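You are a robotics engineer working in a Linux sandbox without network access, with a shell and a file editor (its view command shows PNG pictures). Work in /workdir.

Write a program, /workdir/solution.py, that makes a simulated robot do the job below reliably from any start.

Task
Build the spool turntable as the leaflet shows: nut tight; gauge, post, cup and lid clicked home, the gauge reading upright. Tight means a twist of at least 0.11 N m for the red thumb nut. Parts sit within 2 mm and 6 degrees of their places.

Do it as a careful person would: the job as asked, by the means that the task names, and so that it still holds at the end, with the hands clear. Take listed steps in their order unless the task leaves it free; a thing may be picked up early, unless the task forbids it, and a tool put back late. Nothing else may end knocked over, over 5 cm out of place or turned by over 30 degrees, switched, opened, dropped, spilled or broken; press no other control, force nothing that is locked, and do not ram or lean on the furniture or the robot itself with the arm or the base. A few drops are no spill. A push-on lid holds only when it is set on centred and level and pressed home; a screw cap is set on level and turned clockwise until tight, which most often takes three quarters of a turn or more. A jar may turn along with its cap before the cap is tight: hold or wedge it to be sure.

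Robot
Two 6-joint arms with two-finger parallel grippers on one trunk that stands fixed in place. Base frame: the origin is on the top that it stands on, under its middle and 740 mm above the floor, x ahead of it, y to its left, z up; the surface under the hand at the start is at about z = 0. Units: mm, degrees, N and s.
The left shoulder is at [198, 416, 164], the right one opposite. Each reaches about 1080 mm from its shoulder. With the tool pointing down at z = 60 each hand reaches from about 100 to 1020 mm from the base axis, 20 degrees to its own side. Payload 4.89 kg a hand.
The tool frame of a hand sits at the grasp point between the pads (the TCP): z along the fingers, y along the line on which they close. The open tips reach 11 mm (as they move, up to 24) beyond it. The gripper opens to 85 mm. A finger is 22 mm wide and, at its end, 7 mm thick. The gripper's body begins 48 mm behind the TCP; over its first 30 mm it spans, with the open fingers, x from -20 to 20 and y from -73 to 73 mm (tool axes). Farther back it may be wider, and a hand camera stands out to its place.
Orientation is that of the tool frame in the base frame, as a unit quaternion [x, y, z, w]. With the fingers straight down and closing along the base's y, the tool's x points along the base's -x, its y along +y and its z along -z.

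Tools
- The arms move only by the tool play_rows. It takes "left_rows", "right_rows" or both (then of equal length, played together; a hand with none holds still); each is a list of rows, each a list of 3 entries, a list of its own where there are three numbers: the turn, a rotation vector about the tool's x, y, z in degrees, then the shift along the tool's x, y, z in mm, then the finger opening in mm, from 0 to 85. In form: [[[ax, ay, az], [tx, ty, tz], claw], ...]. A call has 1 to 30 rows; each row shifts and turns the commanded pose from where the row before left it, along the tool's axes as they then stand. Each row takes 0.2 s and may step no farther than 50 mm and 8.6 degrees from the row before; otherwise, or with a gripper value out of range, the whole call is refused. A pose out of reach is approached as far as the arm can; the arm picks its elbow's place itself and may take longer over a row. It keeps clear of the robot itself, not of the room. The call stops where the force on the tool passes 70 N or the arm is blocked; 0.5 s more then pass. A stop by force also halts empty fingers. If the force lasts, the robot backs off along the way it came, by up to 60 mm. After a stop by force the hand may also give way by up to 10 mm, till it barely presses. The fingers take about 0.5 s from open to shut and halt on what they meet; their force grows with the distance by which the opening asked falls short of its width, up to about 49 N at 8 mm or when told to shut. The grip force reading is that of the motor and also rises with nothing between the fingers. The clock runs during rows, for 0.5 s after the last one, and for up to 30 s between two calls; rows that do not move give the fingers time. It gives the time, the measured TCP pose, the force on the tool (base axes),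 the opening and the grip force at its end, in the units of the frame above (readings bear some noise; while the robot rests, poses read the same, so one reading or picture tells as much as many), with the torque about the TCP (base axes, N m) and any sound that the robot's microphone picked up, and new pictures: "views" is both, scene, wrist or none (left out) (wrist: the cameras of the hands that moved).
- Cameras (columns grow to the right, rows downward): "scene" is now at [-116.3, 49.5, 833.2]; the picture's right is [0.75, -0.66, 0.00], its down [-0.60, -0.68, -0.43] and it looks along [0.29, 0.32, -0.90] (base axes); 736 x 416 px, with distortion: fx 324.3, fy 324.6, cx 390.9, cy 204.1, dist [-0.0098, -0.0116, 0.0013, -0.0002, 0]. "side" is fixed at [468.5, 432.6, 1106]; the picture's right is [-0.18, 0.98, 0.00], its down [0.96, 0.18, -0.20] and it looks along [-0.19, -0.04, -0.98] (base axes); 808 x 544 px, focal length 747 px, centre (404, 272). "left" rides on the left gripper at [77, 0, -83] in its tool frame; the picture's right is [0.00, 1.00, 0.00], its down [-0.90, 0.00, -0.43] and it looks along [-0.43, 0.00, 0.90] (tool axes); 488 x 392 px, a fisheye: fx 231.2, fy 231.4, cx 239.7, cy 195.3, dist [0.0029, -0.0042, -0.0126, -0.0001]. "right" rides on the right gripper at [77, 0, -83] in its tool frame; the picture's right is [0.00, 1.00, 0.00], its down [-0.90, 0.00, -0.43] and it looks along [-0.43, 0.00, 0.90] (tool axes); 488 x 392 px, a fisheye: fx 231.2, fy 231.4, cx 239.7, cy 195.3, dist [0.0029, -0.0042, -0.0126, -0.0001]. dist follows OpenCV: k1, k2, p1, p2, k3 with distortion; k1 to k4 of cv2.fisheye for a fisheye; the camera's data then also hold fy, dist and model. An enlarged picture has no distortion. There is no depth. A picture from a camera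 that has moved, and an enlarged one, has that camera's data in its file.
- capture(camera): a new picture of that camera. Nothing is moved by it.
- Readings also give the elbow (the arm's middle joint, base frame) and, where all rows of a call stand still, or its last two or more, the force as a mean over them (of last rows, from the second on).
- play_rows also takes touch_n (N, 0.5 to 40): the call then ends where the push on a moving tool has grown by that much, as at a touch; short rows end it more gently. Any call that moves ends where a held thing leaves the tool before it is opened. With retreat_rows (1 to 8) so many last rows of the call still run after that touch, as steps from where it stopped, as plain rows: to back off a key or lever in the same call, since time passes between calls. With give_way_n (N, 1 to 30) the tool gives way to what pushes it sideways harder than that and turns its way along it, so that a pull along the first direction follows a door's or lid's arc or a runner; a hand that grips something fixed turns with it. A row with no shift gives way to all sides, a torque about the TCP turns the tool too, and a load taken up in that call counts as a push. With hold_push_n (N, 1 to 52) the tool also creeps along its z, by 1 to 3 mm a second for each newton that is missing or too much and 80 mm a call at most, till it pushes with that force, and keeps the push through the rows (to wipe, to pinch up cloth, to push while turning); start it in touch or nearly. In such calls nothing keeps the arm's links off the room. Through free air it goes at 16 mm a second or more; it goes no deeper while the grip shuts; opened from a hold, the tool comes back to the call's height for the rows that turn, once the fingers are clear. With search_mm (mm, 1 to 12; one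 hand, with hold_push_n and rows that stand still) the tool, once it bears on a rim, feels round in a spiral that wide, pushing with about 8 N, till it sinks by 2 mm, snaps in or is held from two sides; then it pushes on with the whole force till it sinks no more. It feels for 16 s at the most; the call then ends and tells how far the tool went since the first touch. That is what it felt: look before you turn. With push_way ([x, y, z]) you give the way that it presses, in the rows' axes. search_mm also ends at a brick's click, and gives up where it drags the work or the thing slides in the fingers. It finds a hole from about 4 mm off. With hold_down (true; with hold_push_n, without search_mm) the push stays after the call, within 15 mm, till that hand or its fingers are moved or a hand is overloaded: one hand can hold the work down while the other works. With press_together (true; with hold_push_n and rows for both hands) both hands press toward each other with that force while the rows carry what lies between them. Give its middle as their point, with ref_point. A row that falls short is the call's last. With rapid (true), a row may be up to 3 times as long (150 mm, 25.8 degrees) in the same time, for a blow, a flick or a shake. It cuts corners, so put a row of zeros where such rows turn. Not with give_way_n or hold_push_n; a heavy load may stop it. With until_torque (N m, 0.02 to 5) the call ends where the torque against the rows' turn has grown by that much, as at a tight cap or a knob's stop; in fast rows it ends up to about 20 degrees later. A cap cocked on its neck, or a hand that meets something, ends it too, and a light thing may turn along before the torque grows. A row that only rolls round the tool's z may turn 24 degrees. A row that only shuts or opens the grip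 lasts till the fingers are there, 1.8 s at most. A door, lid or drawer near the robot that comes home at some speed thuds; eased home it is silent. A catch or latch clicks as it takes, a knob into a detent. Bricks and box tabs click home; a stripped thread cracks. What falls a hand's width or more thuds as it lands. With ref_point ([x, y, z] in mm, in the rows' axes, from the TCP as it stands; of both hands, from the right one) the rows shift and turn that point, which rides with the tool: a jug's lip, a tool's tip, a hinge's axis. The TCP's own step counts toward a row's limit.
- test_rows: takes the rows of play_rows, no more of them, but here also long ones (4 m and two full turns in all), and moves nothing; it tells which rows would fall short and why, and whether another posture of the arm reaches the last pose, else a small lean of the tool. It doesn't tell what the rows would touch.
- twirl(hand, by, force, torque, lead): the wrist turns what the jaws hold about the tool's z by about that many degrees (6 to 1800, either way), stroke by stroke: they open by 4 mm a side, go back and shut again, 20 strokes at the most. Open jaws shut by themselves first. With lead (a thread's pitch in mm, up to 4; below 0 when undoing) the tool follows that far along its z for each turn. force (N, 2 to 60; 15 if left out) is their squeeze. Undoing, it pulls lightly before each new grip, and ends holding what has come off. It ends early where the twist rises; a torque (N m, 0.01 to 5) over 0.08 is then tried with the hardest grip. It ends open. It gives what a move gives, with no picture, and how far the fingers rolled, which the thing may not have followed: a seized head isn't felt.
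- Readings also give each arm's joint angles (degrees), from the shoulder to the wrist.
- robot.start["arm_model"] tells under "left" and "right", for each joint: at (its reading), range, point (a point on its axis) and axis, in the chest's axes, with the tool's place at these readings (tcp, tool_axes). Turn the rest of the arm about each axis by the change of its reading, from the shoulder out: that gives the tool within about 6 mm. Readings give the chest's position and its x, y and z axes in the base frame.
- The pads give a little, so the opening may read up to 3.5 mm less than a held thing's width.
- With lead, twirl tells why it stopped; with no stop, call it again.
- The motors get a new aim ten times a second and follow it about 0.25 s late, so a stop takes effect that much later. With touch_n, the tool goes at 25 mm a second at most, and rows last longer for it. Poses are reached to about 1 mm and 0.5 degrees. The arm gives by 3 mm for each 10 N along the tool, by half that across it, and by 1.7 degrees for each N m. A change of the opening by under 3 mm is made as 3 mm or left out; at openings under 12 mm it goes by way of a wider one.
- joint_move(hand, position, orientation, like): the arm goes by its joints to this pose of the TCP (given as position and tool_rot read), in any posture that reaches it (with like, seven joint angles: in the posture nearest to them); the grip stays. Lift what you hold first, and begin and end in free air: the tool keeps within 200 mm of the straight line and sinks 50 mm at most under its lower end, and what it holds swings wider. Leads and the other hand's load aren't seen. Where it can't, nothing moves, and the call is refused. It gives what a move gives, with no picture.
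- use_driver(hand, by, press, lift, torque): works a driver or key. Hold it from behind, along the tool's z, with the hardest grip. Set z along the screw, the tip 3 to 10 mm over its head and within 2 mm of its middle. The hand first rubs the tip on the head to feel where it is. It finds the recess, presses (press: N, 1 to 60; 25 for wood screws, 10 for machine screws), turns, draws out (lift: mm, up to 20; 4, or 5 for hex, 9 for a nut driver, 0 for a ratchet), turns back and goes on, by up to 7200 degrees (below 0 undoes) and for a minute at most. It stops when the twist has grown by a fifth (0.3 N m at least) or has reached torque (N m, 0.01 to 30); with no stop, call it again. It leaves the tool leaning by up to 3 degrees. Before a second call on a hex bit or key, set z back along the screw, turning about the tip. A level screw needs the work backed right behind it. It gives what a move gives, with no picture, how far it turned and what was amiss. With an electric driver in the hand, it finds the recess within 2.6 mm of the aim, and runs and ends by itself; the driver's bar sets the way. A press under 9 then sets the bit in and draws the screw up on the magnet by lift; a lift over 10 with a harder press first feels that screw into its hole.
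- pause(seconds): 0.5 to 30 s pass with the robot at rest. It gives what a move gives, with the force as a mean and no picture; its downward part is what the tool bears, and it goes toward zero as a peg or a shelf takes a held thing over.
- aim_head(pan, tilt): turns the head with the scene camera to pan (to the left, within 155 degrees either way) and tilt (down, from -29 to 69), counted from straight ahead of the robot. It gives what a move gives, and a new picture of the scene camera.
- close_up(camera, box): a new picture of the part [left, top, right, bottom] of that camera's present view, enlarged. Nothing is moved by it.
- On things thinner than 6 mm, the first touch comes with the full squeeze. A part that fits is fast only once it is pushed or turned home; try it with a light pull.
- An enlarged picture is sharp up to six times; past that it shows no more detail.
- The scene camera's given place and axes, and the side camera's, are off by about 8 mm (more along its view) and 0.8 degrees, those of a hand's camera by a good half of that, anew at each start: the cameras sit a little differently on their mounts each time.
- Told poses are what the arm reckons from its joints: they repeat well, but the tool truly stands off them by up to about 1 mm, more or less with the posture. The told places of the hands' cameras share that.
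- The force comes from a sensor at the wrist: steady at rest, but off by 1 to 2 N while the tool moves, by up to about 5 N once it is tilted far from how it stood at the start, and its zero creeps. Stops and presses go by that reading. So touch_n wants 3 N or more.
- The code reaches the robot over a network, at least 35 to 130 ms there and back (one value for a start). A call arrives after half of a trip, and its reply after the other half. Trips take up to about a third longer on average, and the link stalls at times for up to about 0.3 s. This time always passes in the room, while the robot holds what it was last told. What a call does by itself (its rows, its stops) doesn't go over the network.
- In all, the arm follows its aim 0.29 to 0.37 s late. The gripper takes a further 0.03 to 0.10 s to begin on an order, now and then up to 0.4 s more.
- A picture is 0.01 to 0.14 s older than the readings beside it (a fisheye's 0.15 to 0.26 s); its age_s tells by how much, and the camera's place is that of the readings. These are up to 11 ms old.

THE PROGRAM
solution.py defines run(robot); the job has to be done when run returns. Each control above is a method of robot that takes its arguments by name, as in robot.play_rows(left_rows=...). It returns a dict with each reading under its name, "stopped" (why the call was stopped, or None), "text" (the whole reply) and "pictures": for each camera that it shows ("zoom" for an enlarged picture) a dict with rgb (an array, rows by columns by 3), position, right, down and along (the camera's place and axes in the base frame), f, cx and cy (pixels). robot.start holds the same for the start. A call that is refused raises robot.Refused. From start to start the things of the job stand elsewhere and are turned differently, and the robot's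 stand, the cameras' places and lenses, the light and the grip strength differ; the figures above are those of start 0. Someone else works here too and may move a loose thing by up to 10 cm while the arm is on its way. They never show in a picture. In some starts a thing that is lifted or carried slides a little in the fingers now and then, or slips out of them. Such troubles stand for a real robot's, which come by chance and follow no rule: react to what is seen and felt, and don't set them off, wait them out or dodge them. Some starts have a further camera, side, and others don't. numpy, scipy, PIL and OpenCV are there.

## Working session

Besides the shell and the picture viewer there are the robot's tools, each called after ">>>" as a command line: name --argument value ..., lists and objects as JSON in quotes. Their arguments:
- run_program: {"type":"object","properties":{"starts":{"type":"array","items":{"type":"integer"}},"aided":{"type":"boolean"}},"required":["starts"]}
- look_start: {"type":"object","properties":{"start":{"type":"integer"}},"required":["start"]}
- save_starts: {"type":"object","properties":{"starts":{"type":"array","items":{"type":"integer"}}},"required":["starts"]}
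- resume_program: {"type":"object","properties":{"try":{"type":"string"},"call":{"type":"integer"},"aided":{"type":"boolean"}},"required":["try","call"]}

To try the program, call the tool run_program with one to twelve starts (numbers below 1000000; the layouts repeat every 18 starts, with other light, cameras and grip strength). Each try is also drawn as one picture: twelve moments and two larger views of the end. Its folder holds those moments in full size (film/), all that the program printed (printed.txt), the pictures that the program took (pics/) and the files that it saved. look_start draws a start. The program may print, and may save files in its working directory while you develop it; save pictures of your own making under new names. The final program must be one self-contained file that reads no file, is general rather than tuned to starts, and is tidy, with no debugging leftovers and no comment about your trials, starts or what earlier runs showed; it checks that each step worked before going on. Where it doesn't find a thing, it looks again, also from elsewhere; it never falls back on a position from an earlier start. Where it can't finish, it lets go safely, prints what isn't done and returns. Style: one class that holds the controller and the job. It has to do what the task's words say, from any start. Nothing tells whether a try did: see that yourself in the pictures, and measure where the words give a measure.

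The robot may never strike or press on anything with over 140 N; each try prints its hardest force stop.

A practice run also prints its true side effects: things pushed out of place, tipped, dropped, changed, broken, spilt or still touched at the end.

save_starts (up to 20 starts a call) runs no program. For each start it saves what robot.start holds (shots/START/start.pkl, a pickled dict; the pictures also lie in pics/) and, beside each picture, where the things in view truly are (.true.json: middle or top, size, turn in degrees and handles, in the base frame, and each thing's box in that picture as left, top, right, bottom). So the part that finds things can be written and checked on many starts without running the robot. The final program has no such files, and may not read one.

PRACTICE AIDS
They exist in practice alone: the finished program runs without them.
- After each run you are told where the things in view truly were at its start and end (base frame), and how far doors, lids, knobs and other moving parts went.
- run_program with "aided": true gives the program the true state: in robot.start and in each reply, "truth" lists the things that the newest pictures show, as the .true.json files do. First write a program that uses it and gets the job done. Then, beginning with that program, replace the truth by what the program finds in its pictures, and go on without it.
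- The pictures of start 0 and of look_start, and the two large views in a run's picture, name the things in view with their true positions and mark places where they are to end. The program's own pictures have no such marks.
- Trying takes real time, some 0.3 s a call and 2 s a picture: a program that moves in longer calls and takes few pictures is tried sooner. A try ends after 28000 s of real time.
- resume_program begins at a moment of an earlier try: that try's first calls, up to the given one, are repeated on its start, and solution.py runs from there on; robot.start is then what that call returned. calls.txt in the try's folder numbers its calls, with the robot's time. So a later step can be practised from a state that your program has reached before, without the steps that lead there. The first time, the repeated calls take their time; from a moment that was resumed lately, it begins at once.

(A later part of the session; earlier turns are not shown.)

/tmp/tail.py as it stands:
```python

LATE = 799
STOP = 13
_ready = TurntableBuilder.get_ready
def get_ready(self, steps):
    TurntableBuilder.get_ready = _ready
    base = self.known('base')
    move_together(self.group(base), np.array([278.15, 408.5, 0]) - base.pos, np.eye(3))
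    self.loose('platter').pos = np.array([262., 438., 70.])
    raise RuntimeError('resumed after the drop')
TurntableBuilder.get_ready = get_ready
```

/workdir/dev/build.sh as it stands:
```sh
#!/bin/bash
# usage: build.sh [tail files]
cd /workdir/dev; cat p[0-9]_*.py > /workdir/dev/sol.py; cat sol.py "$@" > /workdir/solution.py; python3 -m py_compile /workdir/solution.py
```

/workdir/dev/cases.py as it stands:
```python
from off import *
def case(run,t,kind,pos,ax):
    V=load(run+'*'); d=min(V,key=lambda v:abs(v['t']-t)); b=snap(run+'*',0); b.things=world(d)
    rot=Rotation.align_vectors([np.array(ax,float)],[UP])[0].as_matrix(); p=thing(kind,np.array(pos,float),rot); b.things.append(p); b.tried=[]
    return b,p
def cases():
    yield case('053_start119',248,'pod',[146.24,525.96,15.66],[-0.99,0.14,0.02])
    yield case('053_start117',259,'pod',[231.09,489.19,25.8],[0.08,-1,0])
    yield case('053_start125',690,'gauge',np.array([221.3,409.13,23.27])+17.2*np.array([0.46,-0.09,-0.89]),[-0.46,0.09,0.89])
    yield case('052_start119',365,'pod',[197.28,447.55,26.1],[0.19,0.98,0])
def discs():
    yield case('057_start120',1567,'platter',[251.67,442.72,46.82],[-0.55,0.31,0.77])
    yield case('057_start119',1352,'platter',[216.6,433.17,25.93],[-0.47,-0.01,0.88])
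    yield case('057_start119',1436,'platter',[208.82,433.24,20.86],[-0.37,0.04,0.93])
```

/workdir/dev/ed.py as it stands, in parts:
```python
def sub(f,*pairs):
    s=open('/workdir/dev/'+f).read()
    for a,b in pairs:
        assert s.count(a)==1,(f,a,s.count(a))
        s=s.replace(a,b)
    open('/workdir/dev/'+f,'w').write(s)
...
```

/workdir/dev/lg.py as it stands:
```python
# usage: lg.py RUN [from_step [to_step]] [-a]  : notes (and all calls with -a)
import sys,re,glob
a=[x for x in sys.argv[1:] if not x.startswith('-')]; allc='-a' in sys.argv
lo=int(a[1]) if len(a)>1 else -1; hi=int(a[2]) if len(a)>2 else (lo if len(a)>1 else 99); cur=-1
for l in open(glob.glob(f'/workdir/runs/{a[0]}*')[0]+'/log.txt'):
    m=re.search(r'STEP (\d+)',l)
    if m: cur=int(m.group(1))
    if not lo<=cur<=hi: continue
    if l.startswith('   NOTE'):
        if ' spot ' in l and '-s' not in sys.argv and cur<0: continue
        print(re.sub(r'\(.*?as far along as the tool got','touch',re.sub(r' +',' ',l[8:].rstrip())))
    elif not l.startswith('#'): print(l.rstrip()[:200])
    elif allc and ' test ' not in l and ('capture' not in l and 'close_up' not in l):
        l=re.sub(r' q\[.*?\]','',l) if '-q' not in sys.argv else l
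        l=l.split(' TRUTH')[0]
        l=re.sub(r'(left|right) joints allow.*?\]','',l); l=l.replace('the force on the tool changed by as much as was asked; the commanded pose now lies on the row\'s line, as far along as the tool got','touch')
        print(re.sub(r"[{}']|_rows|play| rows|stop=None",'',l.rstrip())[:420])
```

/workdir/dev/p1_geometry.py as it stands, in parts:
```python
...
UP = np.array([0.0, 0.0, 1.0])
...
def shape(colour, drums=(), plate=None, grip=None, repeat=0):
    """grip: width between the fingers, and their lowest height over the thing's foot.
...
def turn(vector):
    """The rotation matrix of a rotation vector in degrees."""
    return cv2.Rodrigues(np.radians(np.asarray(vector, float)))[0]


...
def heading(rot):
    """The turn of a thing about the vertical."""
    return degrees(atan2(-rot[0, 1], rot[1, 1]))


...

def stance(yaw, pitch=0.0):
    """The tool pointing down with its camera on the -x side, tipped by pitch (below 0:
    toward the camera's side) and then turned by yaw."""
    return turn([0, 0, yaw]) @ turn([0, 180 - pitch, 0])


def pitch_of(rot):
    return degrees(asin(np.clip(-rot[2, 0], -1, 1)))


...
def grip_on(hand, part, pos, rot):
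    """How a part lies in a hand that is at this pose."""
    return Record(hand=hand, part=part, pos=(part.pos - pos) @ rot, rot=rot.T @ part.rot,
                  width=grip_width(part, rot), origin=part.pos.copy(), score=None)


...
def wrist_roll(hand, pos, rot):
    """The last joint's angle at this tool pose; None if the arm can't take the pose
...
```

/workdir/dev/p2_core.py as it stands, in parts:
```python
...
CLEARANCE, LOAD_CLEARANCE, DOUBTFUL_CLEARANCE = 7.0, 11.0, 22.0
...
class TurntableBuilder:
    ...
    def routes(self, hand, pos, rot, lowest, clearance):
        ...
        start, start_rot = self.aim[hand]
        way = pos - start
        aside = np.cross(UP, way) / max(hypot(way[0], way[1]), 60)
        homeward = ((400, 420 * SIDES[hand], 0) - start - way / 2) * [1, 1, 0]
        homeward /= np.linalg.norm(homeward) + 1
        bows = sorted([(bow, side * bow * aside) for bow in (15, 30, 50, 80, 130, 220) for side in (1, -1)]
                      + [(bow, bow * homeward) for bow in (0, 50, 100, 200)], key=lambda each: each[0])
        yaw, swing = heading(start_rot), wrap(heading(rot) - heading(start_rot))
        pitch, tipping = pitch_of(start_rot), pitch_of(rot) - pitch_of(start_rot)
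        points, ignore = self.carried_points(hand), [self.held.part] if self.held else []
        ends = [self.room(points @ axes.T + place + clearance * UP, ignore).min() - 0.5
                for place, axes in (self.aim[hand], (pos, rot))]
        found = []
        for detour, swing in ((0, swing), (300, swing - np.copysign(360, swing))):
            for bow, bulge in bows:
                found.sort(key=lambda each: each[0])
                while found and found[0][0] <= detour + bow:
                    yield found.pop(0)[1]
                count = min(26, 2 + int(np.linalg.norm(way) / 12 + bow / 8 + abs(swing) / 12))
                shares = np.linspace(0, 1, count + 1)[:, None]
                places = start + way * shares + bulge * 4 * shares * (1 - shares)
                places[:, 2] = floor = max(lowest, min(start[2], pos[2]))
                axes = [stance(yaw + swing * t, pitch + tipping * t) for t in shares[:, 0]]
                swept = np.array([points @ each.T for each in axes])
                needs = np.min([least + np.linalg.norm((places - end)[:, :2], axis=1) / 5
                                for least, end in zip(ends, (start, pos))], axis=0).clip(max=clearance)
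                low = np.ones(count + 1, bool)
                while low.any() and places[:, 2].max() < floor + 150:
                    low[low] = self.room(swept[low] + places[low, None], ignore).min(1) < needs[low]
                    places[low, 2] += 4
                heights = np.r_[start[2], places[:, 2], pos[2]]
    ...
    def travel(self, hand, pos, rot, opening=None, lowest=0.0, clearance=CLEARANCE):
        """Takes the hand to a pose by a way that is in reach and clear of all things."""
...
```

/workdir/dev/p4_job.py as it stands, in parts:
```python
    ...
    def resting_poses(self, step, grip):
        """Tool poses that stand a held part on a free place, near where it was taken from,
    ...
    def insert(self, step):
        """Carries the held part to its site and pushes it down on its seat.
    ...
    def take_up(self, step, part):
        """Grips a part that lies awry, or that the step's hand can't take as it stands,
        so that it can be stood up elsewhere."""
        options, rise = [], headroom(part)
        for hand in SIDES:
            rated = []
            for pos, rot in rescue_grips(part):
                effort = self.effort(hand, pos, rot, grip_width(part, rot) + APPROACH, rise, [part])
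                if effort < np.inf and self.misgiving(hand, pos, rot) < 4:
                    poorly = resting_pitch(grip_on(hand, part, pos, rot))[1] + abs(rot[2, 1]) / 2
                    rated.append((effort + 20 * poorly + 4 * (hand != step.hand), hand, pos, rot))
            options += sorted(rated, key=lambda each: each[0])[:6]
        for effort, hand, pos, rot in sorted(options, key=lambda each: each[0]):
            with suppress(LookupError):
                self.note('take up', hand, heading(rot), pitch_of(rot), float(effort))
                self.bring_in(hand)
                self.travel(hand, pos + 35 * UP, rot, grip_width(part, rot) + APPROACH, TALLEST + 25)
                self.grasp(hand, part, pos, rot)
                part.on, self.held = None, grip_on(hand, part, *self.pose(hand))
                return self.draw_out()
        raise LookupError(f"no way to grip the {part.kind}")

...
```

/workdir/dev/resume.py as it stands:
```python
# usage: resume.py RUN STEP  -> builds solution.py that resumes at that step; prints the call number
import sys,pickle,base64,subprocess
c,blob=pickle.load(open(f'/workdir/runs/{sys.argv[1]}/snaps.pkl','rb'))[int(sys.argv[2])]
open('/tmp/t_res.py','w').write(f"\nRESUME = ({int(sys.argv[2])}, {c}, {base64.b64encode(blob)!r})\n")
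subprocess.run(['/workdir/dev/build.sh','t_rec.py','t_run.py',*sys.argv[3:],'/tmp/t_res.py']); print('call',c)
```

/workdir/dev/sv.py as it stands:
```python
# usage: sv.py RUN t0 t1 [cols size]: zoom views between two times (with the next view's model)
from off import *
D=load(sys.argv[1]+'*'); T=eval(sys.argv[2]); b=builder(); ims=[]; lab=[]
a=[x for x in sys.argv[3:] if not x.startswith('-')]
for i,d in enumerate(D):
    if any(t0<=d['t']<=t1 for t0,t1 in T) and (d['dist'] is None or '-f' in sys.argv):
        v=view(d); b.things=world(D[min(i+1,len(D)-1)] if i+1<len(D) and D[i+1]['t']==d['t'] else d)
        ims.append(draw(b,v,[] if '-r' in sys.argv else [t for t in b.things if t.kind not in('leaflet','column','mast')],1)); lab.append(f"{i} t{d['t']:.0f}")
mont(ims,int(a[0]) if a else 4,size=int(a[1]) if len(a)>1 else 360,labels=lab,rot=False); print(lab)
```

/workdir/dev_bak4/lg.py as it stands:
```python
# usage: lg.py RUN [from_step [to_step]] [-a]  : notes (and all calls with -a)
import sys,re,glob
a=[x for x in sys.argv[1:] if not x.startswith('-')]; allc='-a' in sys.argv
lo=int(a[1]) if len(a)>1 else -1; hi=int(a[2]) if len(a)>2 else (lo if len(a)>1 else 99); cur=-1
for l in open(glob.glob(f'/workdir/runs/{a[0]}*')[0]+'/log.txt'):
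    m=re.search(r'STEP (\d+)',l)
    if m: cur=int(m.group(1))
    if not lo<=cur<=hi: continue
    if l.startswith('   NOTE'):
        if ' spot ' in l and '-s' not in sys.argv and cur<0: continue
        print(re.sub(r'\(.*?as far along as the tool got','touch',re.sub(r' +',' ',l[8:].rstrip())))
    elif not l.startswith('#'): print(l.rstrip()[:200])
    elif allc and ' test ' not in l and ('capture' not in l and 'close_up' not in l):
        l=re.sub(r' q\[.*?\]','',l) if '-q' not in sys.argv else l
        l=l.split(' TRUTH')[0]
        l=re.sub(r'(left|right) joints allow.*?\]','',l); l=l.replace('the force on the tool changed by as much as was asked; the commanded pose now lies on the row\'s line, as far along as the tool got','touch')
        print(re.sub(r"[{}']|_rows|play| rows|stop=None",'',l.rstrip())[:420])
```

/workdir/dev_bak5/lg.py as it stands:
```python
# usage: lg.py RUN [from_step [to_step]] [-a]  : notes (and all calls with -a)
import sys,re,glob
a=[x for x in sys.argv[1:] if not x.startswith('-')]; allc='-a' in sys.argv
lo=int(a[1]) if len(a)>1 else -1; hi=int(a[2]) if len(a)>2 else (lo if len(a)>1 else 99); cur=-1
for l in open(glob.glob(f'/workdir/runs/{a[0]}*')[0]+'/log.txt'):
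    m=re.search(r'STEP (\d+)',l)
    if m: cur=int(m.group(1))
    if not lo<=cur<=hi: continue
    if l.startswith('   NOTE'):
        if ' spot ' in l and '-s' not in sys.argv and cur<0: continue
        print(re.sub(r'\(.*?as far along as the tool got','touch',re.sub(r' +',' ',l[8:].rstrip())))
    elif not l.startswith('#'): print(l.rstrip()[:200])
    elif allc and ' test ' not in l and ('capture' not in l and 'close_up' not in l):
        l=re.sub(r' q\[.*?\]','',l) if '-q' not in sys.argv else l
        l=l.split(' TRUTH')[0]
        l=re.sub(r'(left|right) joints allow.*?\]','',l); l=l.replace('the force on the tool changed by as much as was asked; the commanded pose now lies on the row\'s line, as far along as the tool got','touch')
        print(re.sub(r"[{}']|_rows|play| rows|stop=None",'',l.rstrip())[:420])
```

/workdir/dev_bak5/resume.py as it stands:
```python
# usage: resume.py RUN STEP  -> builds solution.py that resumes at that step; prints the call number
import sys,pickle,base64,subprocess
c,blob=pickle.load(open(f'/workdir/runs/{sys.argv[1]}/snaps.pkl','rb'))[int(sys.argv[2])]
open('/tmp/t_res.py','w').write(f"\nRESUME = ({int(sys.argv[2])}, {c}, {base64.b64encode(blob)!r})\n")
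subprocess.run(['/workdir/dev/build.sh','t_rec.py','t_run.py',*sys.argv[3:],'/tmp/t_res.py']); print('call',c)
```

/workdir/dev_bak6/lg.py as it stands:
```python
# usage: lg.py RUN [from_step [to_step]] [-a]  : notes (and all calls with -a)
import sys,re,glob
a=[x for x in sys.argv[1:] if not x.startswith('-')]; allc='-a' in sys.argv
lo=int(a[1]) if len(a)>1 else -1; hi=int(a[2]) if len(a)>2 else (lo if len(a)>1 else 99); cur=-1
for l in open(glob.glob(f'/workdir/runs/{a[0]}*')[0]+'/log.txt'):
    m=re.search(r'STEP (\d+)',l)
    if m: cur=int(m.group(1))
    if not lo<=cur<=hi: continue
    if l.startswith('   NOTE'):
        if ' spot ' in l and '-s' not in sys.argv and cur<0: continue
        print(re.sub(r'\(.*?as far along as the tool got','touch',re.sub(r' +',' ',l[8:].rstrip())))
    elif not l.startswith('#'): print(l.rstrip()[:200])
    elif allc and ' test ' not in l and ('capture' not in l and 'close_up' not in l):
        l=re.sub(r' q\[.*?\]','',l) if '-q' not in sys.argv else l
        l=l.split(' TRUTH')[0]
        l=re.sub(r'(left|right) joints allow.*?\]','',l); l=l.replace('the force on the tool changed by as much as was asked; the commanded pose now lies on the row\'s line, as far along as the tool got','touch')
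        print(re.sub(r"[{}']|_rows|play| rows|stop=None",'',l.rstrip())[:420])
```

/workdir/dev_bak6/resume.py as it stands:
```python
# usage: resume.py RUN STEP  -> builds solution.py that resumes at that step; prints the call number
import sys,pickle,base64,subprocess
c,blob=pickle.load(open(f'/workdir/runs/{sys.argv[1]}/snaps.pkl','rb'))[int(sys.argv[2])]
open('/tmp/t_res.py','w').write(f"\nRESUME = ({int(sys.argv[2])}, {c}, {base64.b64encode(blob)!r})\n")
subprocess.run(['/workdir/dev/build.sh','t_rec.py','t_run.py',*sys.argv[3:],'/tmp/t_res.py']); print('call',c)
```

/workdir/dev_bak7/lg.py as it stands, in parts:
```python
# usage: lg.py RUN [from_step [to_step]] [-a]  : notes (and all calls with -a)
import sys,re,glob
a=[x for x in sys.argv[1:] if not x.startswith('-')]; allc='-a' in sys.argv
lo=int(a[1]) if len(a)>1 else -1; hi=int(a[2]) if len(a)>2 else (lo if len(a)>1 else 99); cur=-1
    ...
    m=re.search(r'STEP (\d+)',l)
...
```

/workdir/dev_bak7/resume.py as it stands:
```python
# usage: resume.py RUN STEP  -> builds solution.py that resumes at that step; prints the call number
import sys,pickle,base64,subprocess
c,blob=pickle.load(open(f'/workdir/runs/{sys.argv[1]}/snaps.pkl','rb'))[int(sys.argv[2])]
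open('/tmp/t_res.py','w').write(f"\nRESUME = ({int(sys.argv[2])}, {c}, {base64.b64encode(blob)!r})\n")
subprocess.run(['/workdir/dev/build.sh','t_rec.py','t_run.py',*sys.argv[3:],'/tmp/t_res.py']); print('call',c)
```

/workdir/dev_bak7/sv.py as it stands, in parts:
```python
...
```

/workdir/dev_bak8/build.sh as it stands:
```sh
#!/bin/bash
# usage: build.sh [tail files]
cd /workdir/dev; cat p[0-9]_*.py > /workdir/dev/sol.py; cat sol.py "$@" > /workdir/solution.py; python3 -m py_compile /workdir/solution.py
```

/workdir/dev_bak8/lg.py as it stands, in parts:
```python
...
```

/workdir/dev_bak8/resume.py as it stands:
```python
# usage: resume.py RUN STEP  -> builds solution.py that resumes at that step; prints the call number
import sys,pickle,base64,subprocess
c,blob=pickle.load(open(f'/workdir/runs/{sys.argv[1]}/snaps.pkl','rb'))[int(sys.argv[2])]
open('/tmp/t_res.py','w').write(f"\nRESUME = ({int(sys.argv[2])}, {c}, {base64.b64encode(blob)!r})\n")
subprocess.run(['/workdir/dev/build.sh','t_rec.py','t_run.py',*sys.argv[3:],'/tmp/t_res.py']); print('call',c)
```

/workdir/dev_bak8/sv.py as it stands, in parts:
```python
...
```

```bash
cd /workdir/dev; cat > /tmp/o9.py <<'EOF'
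import sys; sys.path.insert(0,'/workdir/dev')
from cases import *
for b,p in list(discs())+[list(cases())[2]]:
    b.things=[t for t in b.things if t.kind!=p.kind or t is p]
    b.note=lambda *w: print(p.kind,*w); b.bring_in=lambda h:None; b.grasp=lambda h,part,pos,rot:G.append((h,pos,rot)); b.draw_out=lambda:None
    b.can_follow=lambda h,path:True; b.glide=lambda h,path,pace:print('   route of',len(path)); G=[]
    b.aim['right']=(np.array([253.7,435.1,127.8]),stance(120,0)) if wrist_roll('right',np.array([253.7,435.1,127.8]),stance(120,0)) is not None else (np.array([270,432.,116]),stance(120,0))
    try:
        b.take_up(b.steps[11 if p.kind=='platter' else 2],p)
        h,pos,rot=G[-1]; b.held=grip_on(h,p,pos,rot); b.aim[h]=(pos+15*UP,rot); b.state[h+'_width']=p.shape.grip[0]; b.opening[h]=0
        for k,(q,r) in enumerate(islice(b.resting_poses(b.steps[11 if p.kind=='platter' else 2],b.held),12)):
            try: b.travel(h,q+25*UP,r,clearance=DOUBTFUL_CLEARANCE); print('   put down',k,q,round(heading(r)),round(pitch_of(r))); break
            except LookupError: pass
        else: print('   NO put down')
    except LookupError as e: print(e)
EOF
echo BEFORE; python3 /tmp/o9.py
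cat > /tmp/e4.py <<'EOF'
import sys; sys.path.insert(0,'/workdir/dev')
from ed import *
sub('p1_geometry.py',('''def stance(yaw, pitch=0.0):
    """The tool pointing down with its camera on the -x side, tipped by pitch (below 0:
    toward the camera's side) and then turned by yaw."""
    return turn([0, 0, yaw]) @ turn([0, 180 - pitch, 0])
''','''def stance(yaw, pitch=0.0, slant=0.0):
    """The tool pointing down with its camera on the -x side, tipped by pitch (below 0:
    toward the camera's side), slanted toward one finger and then turned by yaw."""
    return turn([0, 0, yaw]) @ turn([slant, 0, 0]) @ turn([0, 180 - pitch, 0])


def slant_of(rot):
    return degrees(asin(np.clip(rot[2, 1], -1, 1)))
'''))
sub('p2_core.py',('''        pitch, tipping = pitch_of(start_rot), pitch_of(rot) - pitch_of(start_rot)
''','''        first, last = (np.array([pitch_of(each), slant_of(each)]) for each in (start_rot, rot))
'''),('''stance(yaw + swing * t, pitch + tipping * t)''','''stance(yaw + swing * t, *(first + (last - first) * t))'''))
sub('p4_job.py',('''[1] + abs(rot[2, 1]) / 2''','''[1] + abs(slant_of(rot)) / 120'''))
EOF
python3 /tmp/e4.py; ./build.sh t_rec.py t_run.py; echo AFTER; python3 /tmp/o9.py
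```

```text
BEFORE
platter take up right -41.11341508387917 -1.5990181266933754 6.980756311749261
platter take up right -41.11341508387917 -1.5990181266933754 6.981694341836963
platter take up right 138.88658491612082 1.5990181266933865 9.34078413886471
platter take up right 138.88658491612082 1.5990181266933865 9.341722168952412
no way to grip the platter
platter take up right 167.92161482806333 2.6856486972791553 5.982486129408159
   route of 12
   route of 28
   put down 0 [237.39  35.49  32.03] 60 30
platter take up right 159.85991819010667 8.825459160923776 6.058140846030032
   route of 12
   route of 28
   put down 0 [237.39  35.49  32.03] 60 30
gauge take up right 168.92979742206063 2.2263068235271444 4.7539006675532285
   route of 13
   route of 28
   put down 0 [160.  214.   35.6] 90 30
AFTER
platter take up right -41.11341508387917 -1.5990181266933754 6.913914385308294
   route of 19
   route of 28
   put down 0 [247.25  20.    29.52] 0 -40
platter take up right 167.92161482806333 2.6856486972791553 5.930427548308819
   route of 12
   route of 28
   put down 0 [237.39  35.49  32.03] 60 30
platter take up right 159.85991819010667 8.825459160923776 6.016223214316905
   route of 12
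   route of 28
   put down 0 [237.39  35.49  32.03] 60 30
gauge take up right 168.92979742206063 2.2263068235271444 4.7539006675532285
   route of 13
   route of 28
   put down 0 [160.  214.   35.6] 90 30
```

```bash
cd /workdir/dev; python3 resume.py 057_start120 11 /tmp/tail.py; cat /tmp/tail.py | head -4
```

```text
call 746

LATE = 799
STOP = 13
_ready = TurntableBuilder.get_ready
```

>>> resume_program --try "057_start120" --call 799 --aided true

```text
start 120: the program ran to its end; ended at 1939 s after 146 calls; force stops 0; side effects: none; picture: runs/059_start120/film.png
truly, at the start (base frame, mm): turntable base middle [249.0, 432.0, 31.0], turned -69.0 degrees; race disc middle [156.0, 640.0, 7.0], turned -72.0 degrees; ball cage middle [146.0, 778.0, 7.0], turned -101.0 degrees; spool platter middle [97.0, 222.0, 10.0], turned -86.0 degrees; sample spool middle [367.0, 107.0, 22.0], turned -79.0 degrees; steel ball middle [272.0, 717.0, 13.0], turned -90.0 degrees; steel ball middle [271.0, 671.0, 13.0], turned -90.0 degrees; steel ball middle [271.0, 625.0, 13.0], turned -90.0 degrees; steel ball middle [318.0, 717.0, 13.0], turned -90.0 degrees; steel ball middle [317.0, 671.0, 13.0], turned -90.0 degrees; steel ball middle [317.0, 625.0, 13.0], turned -90.0 degrees; felt plug middle [265.0, 197.0, 9.0], turned -112.0 degrees; desiccant pod middle [258.0, 818.0, 20.0], turned -85.0 degrees; desiccant pod middle [386.0, 763.0, 20.0], turned -67.0 degrees; red thumb nut middle [86.0, 120.0, 7.0], turned -102.0 degrees; wiper post middle [234.0, 272.0, 24.0], turned -85.0 degrees
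truly, at the end (base frame, mm): turntable base middle [278.0, 409.0, 31.0], turned -70.0 degrees; race disc middle [270.0, 433.0, 19.0], turned -156.0 degrees; ball cage middle [270.0, 432.0, 22.0], turned 170.0 degrees; spool platter middle [270.0, 433.0, 40.0], turned 77.0 degrees; sample spool middle [367.0, 107.0, 22.0], turned -79.0 degrees; steel ball middle [283.0, 398.0, 23.0], turned 138.0 degrees; steel ball middle [247.0, 404.0, 23.0], turned -138.0 degrees; steel ball middle [306.0, 426.0, 23.0], turned -148.0 degrees; felt plug middle [265.0, 197.0, 9.0], turned -112.0 degrees; desiccant pod middle [294.0, 512.0, 32.0], turned 133.0 degrees; desiccant pod middle [201.0, 478.0, 32.0], turned -116.0 degrees; red thumb nut middle [270.0, 433.0, 58.0], turned 155.0 degrees; wiper post middle [234.0, 272.0, 24.0], turned -85.0 degrees; wiper cup middle [211.0, 207.0, 11.0], turned -103.0 degrees; wiper lid middle [209.0, 130.0, 7.0], turned -91.0 degrees; humidity gauge middle [271.0, 326.0, 21.0], turned -70.0 degrees
EXIT 
troubles: ['1529s resumed after the drop'] cpu 56
```

```bash
cd /workdir; cp -r dev dev_bak9; cd dev; ./build.sh t_rec.py t_run.py t_drop.py
```

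```text
(no output)
```

>>> run_program --starts '[109,111,113,118,121,124]' --aided true

```text
start 109: the program ran to its end; ended at 2464 s after 1362 calls; force stops 0; side effects: turn base is still touched; picture: runs/060_start109/film.png
truly, at the start (base frame, mm): turntable base middle [258.0, 436.0, 31.0], turned -102.0 degrees; race disc middle [188.0, 628.0, 7.0], turned -89.0 degrees; ball cage middle [173.0, 758.0, 7.0], turned -72.0 degrees; spool platter middle [143.0, 231.0, 10.0], turned -92.0 degrees; sample spool middle [463.0, 147.0, 22.0], turned -107.0 degrees; steel ball middle [282.0, 711.0, 13.0], turned -92.0 degrees; steel ball middle [280.0, 666.0, 13.0], turned -92.0 degrees; steel ball middle [278.0, 620.0, 13.0], turned -92.0 degrees; steel ball middle [328.0, 710.0, 13.0], turned -92.0 degrees; steel ball middle [326.0, 664.0, 13.0], turned -92.0 degrees; steel ball middle [324.0, 618.0, 13.0], turned -92.0 degrees; felt plug middle [357.0, 237.0, 9.0], turned -76.0 degrees; desiccant pod middle [281.0, 774.0, 20.0], turned -85.0 degrees; desiccant pod middle [454.0, 779.0, 20.0], turned -120.0 degrees; red thumb nut middle [73.0, 134.0, 7.0], turned -69.0 degrees; wiper post middle [305.0, 271.0, 24.0], turned -79.0 degrees
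truly, at the end (base frame, mm): turntable base middle [282.0, 410.0, 31.0], turned -111.0 degrees; race disc middle [290.0, 433.0, 19.0], turned 124.0 degrees; ball cage middle [290.0, 433.0, 22.0], turned -171.0 degrees; spool platter middle [143.0, 231.0, 10.0], turned -92.0 degrees; sample spool middle [463.0, 147.0, 22.0], turned -107.0 degrees; steel ball middle [281.0, 716.0, 13.0], turned -91.0 degrees; steel ball middle [280.0, 670.0, 13.0], turned -91.0 degrees; steel ball middle [278.0, 400.0, 23.0], turned -117.0 degrees; steel ball middle [327.0, 715.0, 13.0], turned -91.0 degrees; steel ball middle [326.0, 669.0, 13.0], turned -91.0 degrees; steel ball middle [330.0, 481.0, 20.0], turned -68.0 degrees; felt plug middle [357.0, 237.0, 9.0], turned -76.0 degrees; desiccant pod middle [268.0, 512.0, 32.0], turned 154.0 degrees; desiccant pod middle [361.0, 476.0, 32.0], turned -22.0 degrees; red thumb nut middle [73.0, 134.0, 7.0], turned -69.0 degrees; wiper post middle [305.0, 271.0, 24.0], turned -79.0 degrees
EXIT step too long
troubles: ['502s the gauge slipped out of the fingers', '1426s the ball could not be stood up', '1652s the ball could not be stood up', '1879s the ball could not be stood up', '2106s the ball could not be stood up', '2336s the ball could not be stood up'] cpu 357
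dropped at steps [0, 2, 3, 4, 6]

start 111: the program ran to its end; ended at 1866 s after 940 calls; force stops 0; side effects: none; picture: runs/060_start111/film.png
truly, at the start (base frame, mm): turntable base middle [298.0, 423.0, 31.0], turned -91.0 degrees; race disc middle [241.0, 625.0, 7.0], turned -103.0 degrees; ball cage middle [169.0, 762.0, 7.0], turned -101.0 degrees; spool platter middle [189.0, 225.0, 10.0], turned -107.0 degrees; sample spool middle [523.0, 111.0, 22.0], turned -56.0 degrees; steel ball middle [387.0, 694.0, 13.0], turned -84.0 degrees; steel ball middle [393.0, 648.0, 13.0], turned -84.0 degrees; steel ball middle [398.0, 602.0, 13.0], turned -84.0 degrees; steel ball middle [433.0, 699.0, 13.0], turned -84.0 degrees; steel ball middle [438.0, 653.0, 13.0], turned -84.0 degrees; steel ball middle [443.0, 607.0, 13.0], turned -84.0 degrees; felt plug middle [476.0, 223.0, 9.0], turned -75.0 degrees; desiccant pod middle [276.0, 811.0, 20.0], turned -96.0 degrees; desiccant pod middle [581.0, 754.0, 20.0], turned -64.0 degrees; red thumb nut middle [163.0, 118.0, 7.0], turned -58.0 degrees; wiper post middle [360.0, 247.0, 24.0], turned -122.0 degrees
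truly, at the end (base frame, mm): turntable base middle [299.0, 417.0, 31.0], turned -91.0 degrees; race disc middle [300.0, 442.0, 19.0], turned -133.0 degrees; ball cage middle [300.0, 442.0, 22.0], turned 149.0 degrees; spool platter middle [300.0, 441.0, 40.0], turned 162.0 degrees; sample spool middle [300.0, 442.0, 58.0], turned -87.0 degrees; steel ball middle [269.0, 460.0, 23.0], turned -159.0 degrees; steel ball middle [332.0, 459.0, 23.0], turned 61.0 degrees; steel ball middle [298.0, 405.0, 23.0], turned -53.0 degrees; steel ball middle [269.0, 424.0, 23.0], turned -112.0 degrees; steel ball middle [301.0, 478.0, 23.0], turned -37.0 degrees; steel ball middle [330.0, 422.0, 23.0], turned 22.0 degrees; felt plug middle [340.0, 336.0, 72.0], turned -61.0 degrees; desiccant pod middle [250.0, 509.0, 32.0], turned -156.0 degrees; desiccant pod middle [350.0, 507.0, 32.0], turned 58.0 degrees; red thumb nut middle [299.0, 442.0, 58.0], turned -125.0 degrees; wiper post middle [340.0, 336.0, 36.0], turned -123.0 degrees
troubles: ['532s the gauge slipped out of the fingers', '700s the cage is not where it was', '1684s the right hand fell short'] cpu 253
dropped at steps [0, 2, 4, 7]

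start 113: the program ran to its end; ended at 1742 s after 860 calls; force stops 0; side effects: none; picture: runs/060_start113/film.png
truly, at the start (base frame, mm): turntable base middle [306.0, 430.0, 31.0], turned -98.0 degrees; race disc middle [188.0, 629.0, 7.0], turned -107.0 degrees; ball cage middle [281.0, 787.0, 7.0], turned -83.0 degrees; spool platter middle [289.0, 229.0, 10.0], turned -98.0 degrees; sample spool middle [490.0, 94.0, 22.0], turned -71.0 degrees; steel ball middle [410.0, 698.0, 13.0], turned -99.0 degrees; steel ball middle [402.0, 653.0, 13.0], turned -99.0 degrees; steel ball middle [395.0, 607.0, 13.0], turned -99.0 degrees; steel ball middle [455.0, 691.0, 13.0], turned -99.0 degrees; steel ball middle [448.0, 645.0, 13.0], turned -99.0 degrees; steel ball middle [441.0, 600.0, 13.0], turned -99.0 degrees; felt plug middle [470.0, 208.0, 9.0], turned -112.0 degrees; desiccant pod middle [333.0, 692.0, 20.0], turned -68.0 degrees; desiccant pod middle [526.0, 749.0, 20.0], turned -126.0 degrees; red thumb nut middle [128.0, 221.0, 7.0], turned -100.0 degrees; wiper post middle [478.0, 303.0, 24.0], turned -52.0 degrees
truly, at the end (base frame, mm): turntable base middle [300.0, 415.0, 31.0], turned -98.0 degrees; race disc middle [304.0, 440.0, 19.0], turned 172.0 degrees; ball cage middle [303.0, 440.0, 22.0], turned -98.0 degrees; spool platter middle [303.0, 440.0, 40.0], turned 179.0 degrees; sample spool middle [303.0, 440.0, 58.0], turned -114.0 degrees; steel ball middle [274.0, 464.0, 23.0], turned 170.0 degrees; steel ball middle [337.0, 454.0, 23.0], turned 88.0 degrees; steel ball middle [298.0, 405.0, 23.0], turned -69.0 degrees; steel ball middle [270.0, 428.0, 23.0], turned -130.0 degrees; steel ball middle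 [308.0, 477.0, 23.0], turned 126.0 degrees; steel ball middle [331.0, 419.0, 23.0], turned -9.0 degrees; felt plug middle [330.0, 330.0, 72.0], turned -110.0 degrees; desiccant pod middle [263.0, 513.0, 32.0], turned -115.0 degrees; desiccant pod middle [362.0, 498.0, 32.0], turned -136.0 degrees; red thumb nut middle [303.0, 440.0, 58.0], turned 153.0 degrees; wiper post middle [330.0, 330.0, 36.0], turned -34.0 degrees
troubles: [] cpu 225
dropped at steps [0, 3, 7, 15, 17]

start 118: the program ran to its end; ended at 2140 s after 1052 calls; force stops 0; side effects: none; picture: runs/060_start118/film.png
truly, at the start (base frame, mm): turntable base middle [303.0, 426.0, 31.0], turned -97.0 degrees; race disc middle [211.0, 620.0, 7.0], turned -92.0 degrees; ball cage middle [213.0, 780.0, 7.0], turned -98.0 degrees; spool platter middle [266.0, 234.0, 10.0], turned -94.0 degrees; sample spool middle [471.0, 110.0, 22.0], turned -102.0 degrees; steel ball middle [400.0, 702.0, 13.0], turned -100.0 degrees; steel ball middle [391.0, 656.0, 13.0], turned -100.0 degrees; steel ball middle [383.0, 611.0, 13.0], turned -100.0 degrees; steel ball middle [445.0, 694.0, 13.0], turned -100.0 degrees; steel ball middle [437.0, 648.0, 13.0], turned -100.0 degrees; steel ball middle [428.0, 603.0, 13.0], turned -100.0 degrees; felt plug middle [367.0, 271.0, 9.0], turned -95.0 degrees; desiccant pod middle [409.0, 821.0, 20.0], turned -107.0 degrees; desiccant pod middle [506.0, 718.0, 20.0], turned -122.0 degrees; red thumb nut middle [152.0, 129.0, 7.0], turned -82.0 degrees; wiper post middle [414.0, 341.0, 24.0], turned -118.0 degrees
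truly, at the end (base frame, mm): turntable base middle [288.0, 419.0, 31.0], turned -96.0 degrees; race disc middle [291.0, 444.0, 19.0], turned -138.0 degrees; ball cage middle [291.0, 444.0, 22.0], turned -156.0 degrees; spool platter middle [291.0, 444.0, 40.0], turned 157.0 degrees; sample spool middle [291.0, 444.0, 58.0], turned -166.0 degrees; steel ball middle [262.0, 465.0, 23.0], turned 172.0 degrees; steel ball middle [324.0, 458.0, 23.0], turned -125.0 degrees; steel ball middle [286.0, 407.0, 23.0], turned 20.0 degrees; steel ball middle [257.0, 428.0, 23.0], turned -66.0 degrees; steel ball middle [294.0, 480.0, 23.0], turned 128.0 degrees; steel ball middle [319.0, 422.0, 23.0], turned 85.0 degrees; felt plug middle [322.0, 335.0, 72.0], turned -100.0 degrees; desiccant pod middle [347.0, 504.0, 32.0], turned -127.0 degrees; desiccant pod middle [248.0, 515.0, 32.0], turned -125.0 degrees; red thumb nut middle [291.0, 444.0, 58.0], turned 133.0 degrees; wiper post middle [322.0, 335.0, 36.0], turned -126.0 degrees
troubles: ['1297s no way to grip the ball'] cpu 268
dropped at steps [3, 5, 6, 10, 11, 12, 17]

start 121: the program ran to its end; ended at 2430 s after 1143 calls; force stops 0; side effects: none; picture: runs/060_start121/film.png
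truly, at the start (base frame, mm): turntable base middle [366.0, 433.0, 31.0], turned -96.0 degrees; race disc middle [245.0, 628.0, 7.0], turned -90.0 degrees; ball cage middle [221.0, 777.0, 7.0], turned -110.0 degrees; spool platter middle [174.0, 286.0, 10.0], turned -99.0 degrees; sample spool middle [531.0, 105.0, 22.0], turned -103.0 degrees; steel ball middle [375.0, 706.0, 13.0], turned -82.0 degrees; steel ball middle [381.0, 660.0, 13.0], turned -82.0 degrees; steel ball middle [388.0, 615.0, 13.0], turned -82.0 degrees; steel ball middle [420.0, 712.0, 13.0], turned -82.0 degrees; steel ball middle [427.0, 667.0, 13.0], turned -82.0 degrees; steel ball middle [433.0, 621.0, 13.0], turned -82.0 degrees; felt plug middle [393.0, 282.0, 9.0], turned -122.0 degrees; desiccant pod middle [372.0, 777.0, 20.0], turned -108.0 degrees; desiccant pod middle [546.0, 712.0, 20.0], turned -70.0 degrees; red thumb nut middle [375.0, 191.0, 7.0], turned -101.0 degrees; wiper post middle [405.0, 230.0, 24.0], turned -75.0 degrees
truly, at the end (base frame, mm): turntable base middle [322.0, 408.0, 31.0], turned -93.0 degrees; race disc middle [323.0, 433.0, 19.0], turned -100.0 degrees; ball cage middle [323.0, 433.0, 22.0], turned 146.0 degrees; spool platter middle [323.0, 432.0, 40.0], turned 163.0 degrees; sample spool middle [323.0, 432.0, 58.0], turned -137.0 degrees; steel ball middle [292.0, 453.0, 23.0], turned -169.0 degrees; steel ball middle [355.0, 449.0, 23.0], turned -110.0 degrees; steel ball middle [320.0, 397.0, 23.0], turned -50.0 degrees; steel ball middle [289.0, 417.0, 23.0], turned -109.0 degrees; steel ball middle [325.0, 470.0, 23.0], turned 145.0 degrees; steel ball middle [352.0, 413.0, 23.0], turned 29.0 degrees; felt plug middle [359.0, 326.0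, 72.0], turned -177.0 degrees; desiccant pod middle [376.0, 496.0, 32.0], turned 149.0 degrees; desiccant pod middle [277.0, 501.0, 32.0], turned -77.0 degrees; red thumb nut middle [323.0, 433.0, 58.0], turned 114.0 degrees; wiper post middle [359.0, 325.0, 36.0], turned -66.0 degrees
troubles: ['177s the pod is not where it was', '480s the pod has slid in the fingers', '1575s no way to grip the ball'] cpu 408
dropped at steps [0, 1, 3, 4, 11, 12, 13, 14]

start 124: the program ran to its end; ended at 2574 s after 1232 calls; force stops 0; side effects: none; picture: runs/060_start124/film.png
truly, at the start (base frame, mm): turntable base middle [243.0, 418.0, 31.0], turned -82.0 degrees; race disc middle [66.0, 595.0, 7.0], turned -121.0 degrees; ball cage middle [88.0, 755.0, 7.0], turned -80.0 degrees; spool platter middle [183.0, 224.0, 10.0], turned -94.0 degrees; sample spool middle [419.0, 111.0, 22.0], turned -90.0 degrees; steel ball middle [289.0, 691.0, 13.0], turned -74.0 degrees; steel ball middle [302.0, 647.0, 13.0], turned -74.0 degrees; steel ball middle [315.0, 603.0, 13.0], turned -74.0 degrees; steel ball middle [334.0, 704.0, 13.0], turned -74.0 degrees; steel ball middle [346.0, 660.0, 13.0], turned -74.0 degrees; steel ball middle [359.0, 616.0, 13.0], turned -74.0 degrees; felt plug middle [302.0, 189.0, 9.0], turned -57.0 degrees; desiccant pod middle [288.0, 798.0, 20.0], turned -110.0 degrees; desiccant pod middle [467.0, 688.0, 20.0], turned -115.0 degrees; red thumb nut middle [3.0, 174.0, 7.0], turned -71.0 degrees; wiper post middle [316.0, 259.0, 24.0], turned -60.0 degrees
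truly, at the end (base frame, mm): turntable base middle [270.0, 411.0, 31.0], turned -87.0 degrees; race disc middle [268.0, 436.0, 19.0], turned -180.0 degrees; ball cage middle [268.0, 436.0, 22.0], turned 153.0 degrees; spool platter middle [269.0, 436.0, 40.0], turned 180.0 degrees; sample spool middle [268.0, 435.0, 58.0], turned -132.0 degrees; steel ball middle [235.0, 453.0, 23.0], turned -164.0 degrees; steel ball middle [298.0, 456.0, 23.0], turned -103.0 degrees; steel ball middle [270.0, 400.0, 23.0], turned -131.0 degrees; steel ball middle [237.0, 417.0, 23.0], turned -115.0 degrees; steel ball middle [267.0, 473.0, 23.0], turned 80.0 degrees; steel ball middle [300.0, 418.0, 23.0], turned -16.0 degrees; felt plug middle [317.0, 333.0, 72.0], turned -51.0 degrees; desiccant pod middle [315.0, 504.0, 32.0], turned -120.0 degrees; desiccant pod middle [215.0, 498.0, 32.0], turned 164.0 degrees; red thumb nut middle [269.0, 436.0, 58.0], turned -152.0 degrees; wiper post middle [317.0, 333.0, 36.0], turned 69.0 degrees
troubles: ['1158s the ball slipped out of the fingers', '2175s the cup slipped out of the fingers'] cpu 427
dropped at steps [0, 1, 3, 4, 6, 8, 13, 15, 16]
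```

```bash
cd /workdir/dev; python3 lg.py 060_start109 6 | cut -c1-170 | grep -v stranger | head -64
```

```text
#554 1157s STEP 6 ball
#554 1157s plan ball (60, 0) 5.89
#557 1164s sight ball 0.44 True [-0.19 1.66 0. ] -0.0
#561 1171s grip ball 15.8 41.7 [0.6 0. 1. ] [-0.04 0.27 0.08]
#563 1181s TROUBLE the ball slipped INJECTED 0.62
 at mount_next:2049 > insert:1802 > take_aim:1786 > travel:886 > glide:2203 RuntimeError
#569 1192s base 0.67 [0.68 0.69 0.18] [257.39 436.45 0. ] -102.67
#572 1195s outlook left -40
#578 1205s made out ball -0.0 [289.79 505.52 15. ] [array([1.32]), array([1.4])]
#584 1218s made out ball 0.57 [289.91 512.19 12. ] [array([2.63]), array([3.29])]
#584 1218s plan ball None inf
#584 1218s plan ball None inf
#584 1218s shift base [ 28.28 -28.28 0. ] left (15, -10) 2.99
#587 1225s base 0.64 [-0.11 -0.06 -0.03] [257.52 436.4 0. ] -102.7
#590 1228s base 0.63 [0.1 0.32 0.02] [257.34 436.69 0. ] -102.65
#594 1236s grip stud 10.1 41.9 [0.5 0.2 0.8] [ 0.2 -0.06 0.88]
#595 1239s shifted None [-4.4 4.8 1.6]
#603 1250s base 0.64 [ 2.31 -0.06 0.62] [282.45 410.07 0. ] -106.57
#606 1254s outlook left -40
#612 1263s made out ball 0.61 [318.67 484.53 12. ] [array([2.68]), array([2.81])]
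#612 1263s plan ball None inf
#612 1263s plan ball None inf
#612 1263s shift base [-14.14 14.14 0. ] left (15, -10) 2.88
#615 1270s base 0.66 [0.16 0.08 0.04] [282.29 410.16 0. ] -106.53
#618 1274s base 0.63 [-0.1 -0.05 -0.02] [282.4 410.14 0. ] -106.51
#622 1282s grip stud 10.1 42.2 [ 1.1 -1.9 0.2] [0.21 0.11 1.38]
#623 1284s shifted None [ 5.2 -4.7 0.2]
#632 1296s base 0.65 [-0.16 -0.31 -0.04] [269.58 423.34 0. ] -105.21
#635 1300s outlook left -40
#641 1310s made out ball 0.56 [305.91 497.21 12. ] [array([2.97]), array([2.7])]
#641 1310s plan ball None inf
#641 1310s plan ball None inf
#641 1310s shift base [ 14.14 -14.14 0. ] left (15, -10) 2.93
#644 1316s base 0.65 [-0.06 -0.02 -0.02] [269.65 423.32 0. ] -105.21
#647 1320s base 0.63 [0.03 0.19 0.01] [269.56 423.5 0. ] -105.13
#651 1328s grip stud 10.1 41.6 [ 1.6 -2.3 0.2] [0.83 0.18 0.58]
#652 1330s shifted None [-5.2 6.3 3.8]
#660 1340s base 0.65 [ 2.42 -0.18 0.64] [280.68 412.09 0. ] -107.45
#663 1344s outlook left -40
#670 1356s made out ball 0.6 [319.38 485.62 12. ] [array([2.77]), array([2.19])]
#670 1356s plan ball None inf
#670 1356s plan ball None inf
#670 1356s shift base [-14.14 14.14 0. ] left (15, -10) 2.89
#674 1364s base 0.64 [-0.08 -0.13 -0.02] [280.76 411.96 0. ] -107.39
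#677 1368s base 0.62 [ 0.08 -0.06 0.02] [280.7 411.88 0. ] -107.42
#681 1375s grip stud 10.1 42.1 [0.8 2.6 0.8] [0.54 0.18 0.68]
#682 1377s shifted None [ 5.5 -5.3 0.4]
#690 1388s base 0.65 [-0.22 -0.28 -0.06] [268.27 424.49 0. ] -106.22
#693 1392s outlook left -40
#699 1402s made out ball 0.59 [306.17 498.32 12. ] [array([2.8]), array([3.04])]
#699 1402s plan ball None inf
#699 1402s plan ball None inf
#699 1402s shift base [ 14.14 -14.14 0. ] left (15, -10) 2.94
#702 1408s base 0.65 [-0.08 -0.04 -0.02] [268.35 424.45 0. ] -106.22
#705 1412s base 0.63 [ 0.18 -0.07 0.03] [268.2 424.34 0. ] -106.25
#709 1420s grip stud 10.1 41.4 [0.7 0.1 0.7] [0.93 0.37 0.78]
#710 1422s shifted None [-3.8 5.1 0.3]
#712 1426s TROUBLE the ball could not be stood up
 at mount_next:2033 > recover:2008 RuntimeError
#718 1432s base 0.66 [2.03 0.04 0.54] [279.93 411.54 0. ] -108.37
#721 1436s outlook left -40
#728 1448s made out ball 0.63 [320.14 484.31 12. ] [array([2.56]), array([2.89])]
#728 1448s plan ball None inf
#728 1448s plan ball None inf
```

```bash
cd /workdir/dev; for r in 060_start118 060_start121 057_start123; do echo == $r; python3 lg.py $r | cut -c1-150 | grep -v stranger | grep -B9 -A8 "no way to grip the ball" | head -24; done; python3 sv.py 060_start109 "[(1190,1260)]" 4 330
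```

```text
== 060_start118
#665 1260s placed True 0.78 [2.14]
#666 1260s placed True 0.67 [1.9]
#667 1260s placed True 0.37 [2.05]
#668 1260s placed True 0.6 [2.78]
#669 1260s placed True 0.39 [3.01]
#670 1260s placed False 0.39 [1.48]
#670 1260s STEP 10 ball
#684 1297s base 0.6 [ 1.4 -0.92 0.37] [288.58 418.88 0. ] -96.0
#684 1297s plan ball None inf
#684 1297s TROUBLE no way to grip the ball
 at mount_next:2048 > pick:1759 > hover_over:1749 LookupError
#687 1299s base 0.6 [-0.23 -0.05 -0.06] [288.82 418.82 0. ] -95.98
#690 1303s outlook left -40
#696 1311s made out ball 0.75 [257.69 429.17 15. ] [array([3.25]), array([2.97])]
#699 1319s felt for True [0.29 0.86 3.2 ]
#700 1321s STEP 11 platter
#714 1355s base 0.58 [ 0.61 -1.11 0.06] [289.85 419.56 0. ] -96.06
#714 1355s plan platter (45, 0) 4.98
== 060_start121
#749 1536s placed True 0.78 [2.39]
#750 1536s placed True 0.81 [1.87]
#751 1536s placed True 0.68 [2.07]
#752 1536s placed True 0.47 [1.98]
#753 1536s placed True 0.53 [1.66]
#754 1536s placed False 0.46 [1.43]
#754 1536s STEP 10 ball
#769 1575s base 0.63 [ 1.67 -1.89 0.44] [321.2 407.27 0. ] -93.91
#769 1575s plan ball None inf
#769 1575s TROUBLE no way to grip the ball
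 at mount_next:2048 > pick:1759 > hover_over:1749 LookupError
#772 1578s base 0.65 [0.09 0.03 0.03] [321.11 407.3 0. ] -93.88
#775 1582s outlook left -40
#781 1590s made out ball 0.73 [289.33 418.09 15. ] [array([2.35]), array([2.85])]
#784 1600s felt for True [0.76 0.8 4.85]
#785 1602s STEP 11 platter
#802 1641s base 0.66 [ 1.17 -2.3 0.1 ] [323.21 408.81 0. ] -93.97
#802 1641s plan platter (60, 0) 4.96
== 057_start123
#692 1325s placed True 0.87 [2.31]
#693 1325s placed True 0.69 [2.42]
#694 1325s placed True 0.7 [2.01]
#695 1325s placed True 0.74 [2.57]
#696 1325s placed True 0.46 [1.86]
#697 1325s placed False 0.29 [1.45]
#697 1325s STEP 10 ball
#712 1363s base 0.57 [ 1.18 -0.29 0.31] [296.12 414.17 0. ] -103.37
#712 1363s plan ball None inf
#712 1363s TROUBLE no way to grip the ball
 at mount_next:2043 > pick:1754 > hover_over:1744 LookupError
#715 1366s base 0.57 [-0.16 0.03 -0.04] [296.28 414.19 0. ] -103.39
#718 1370s outlook left -40
#724 1380s made out ball 0.63 [266.88 428.23 15. ] [array([2.53]), array([2.68])]
#728 1389s felt for True [0.48 0.53 5.21]
#729 1391s STEP 11 platter
#744 1427s base 0.6 [ 0.58 -0.43 0.06] [297. 414.33 0. ] -103.29
#744 1427s plan platter (60, 0) 5.08
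['154 t1199', '155 t1205', '156 t1212', '157 t1218', '162 t1257']
```

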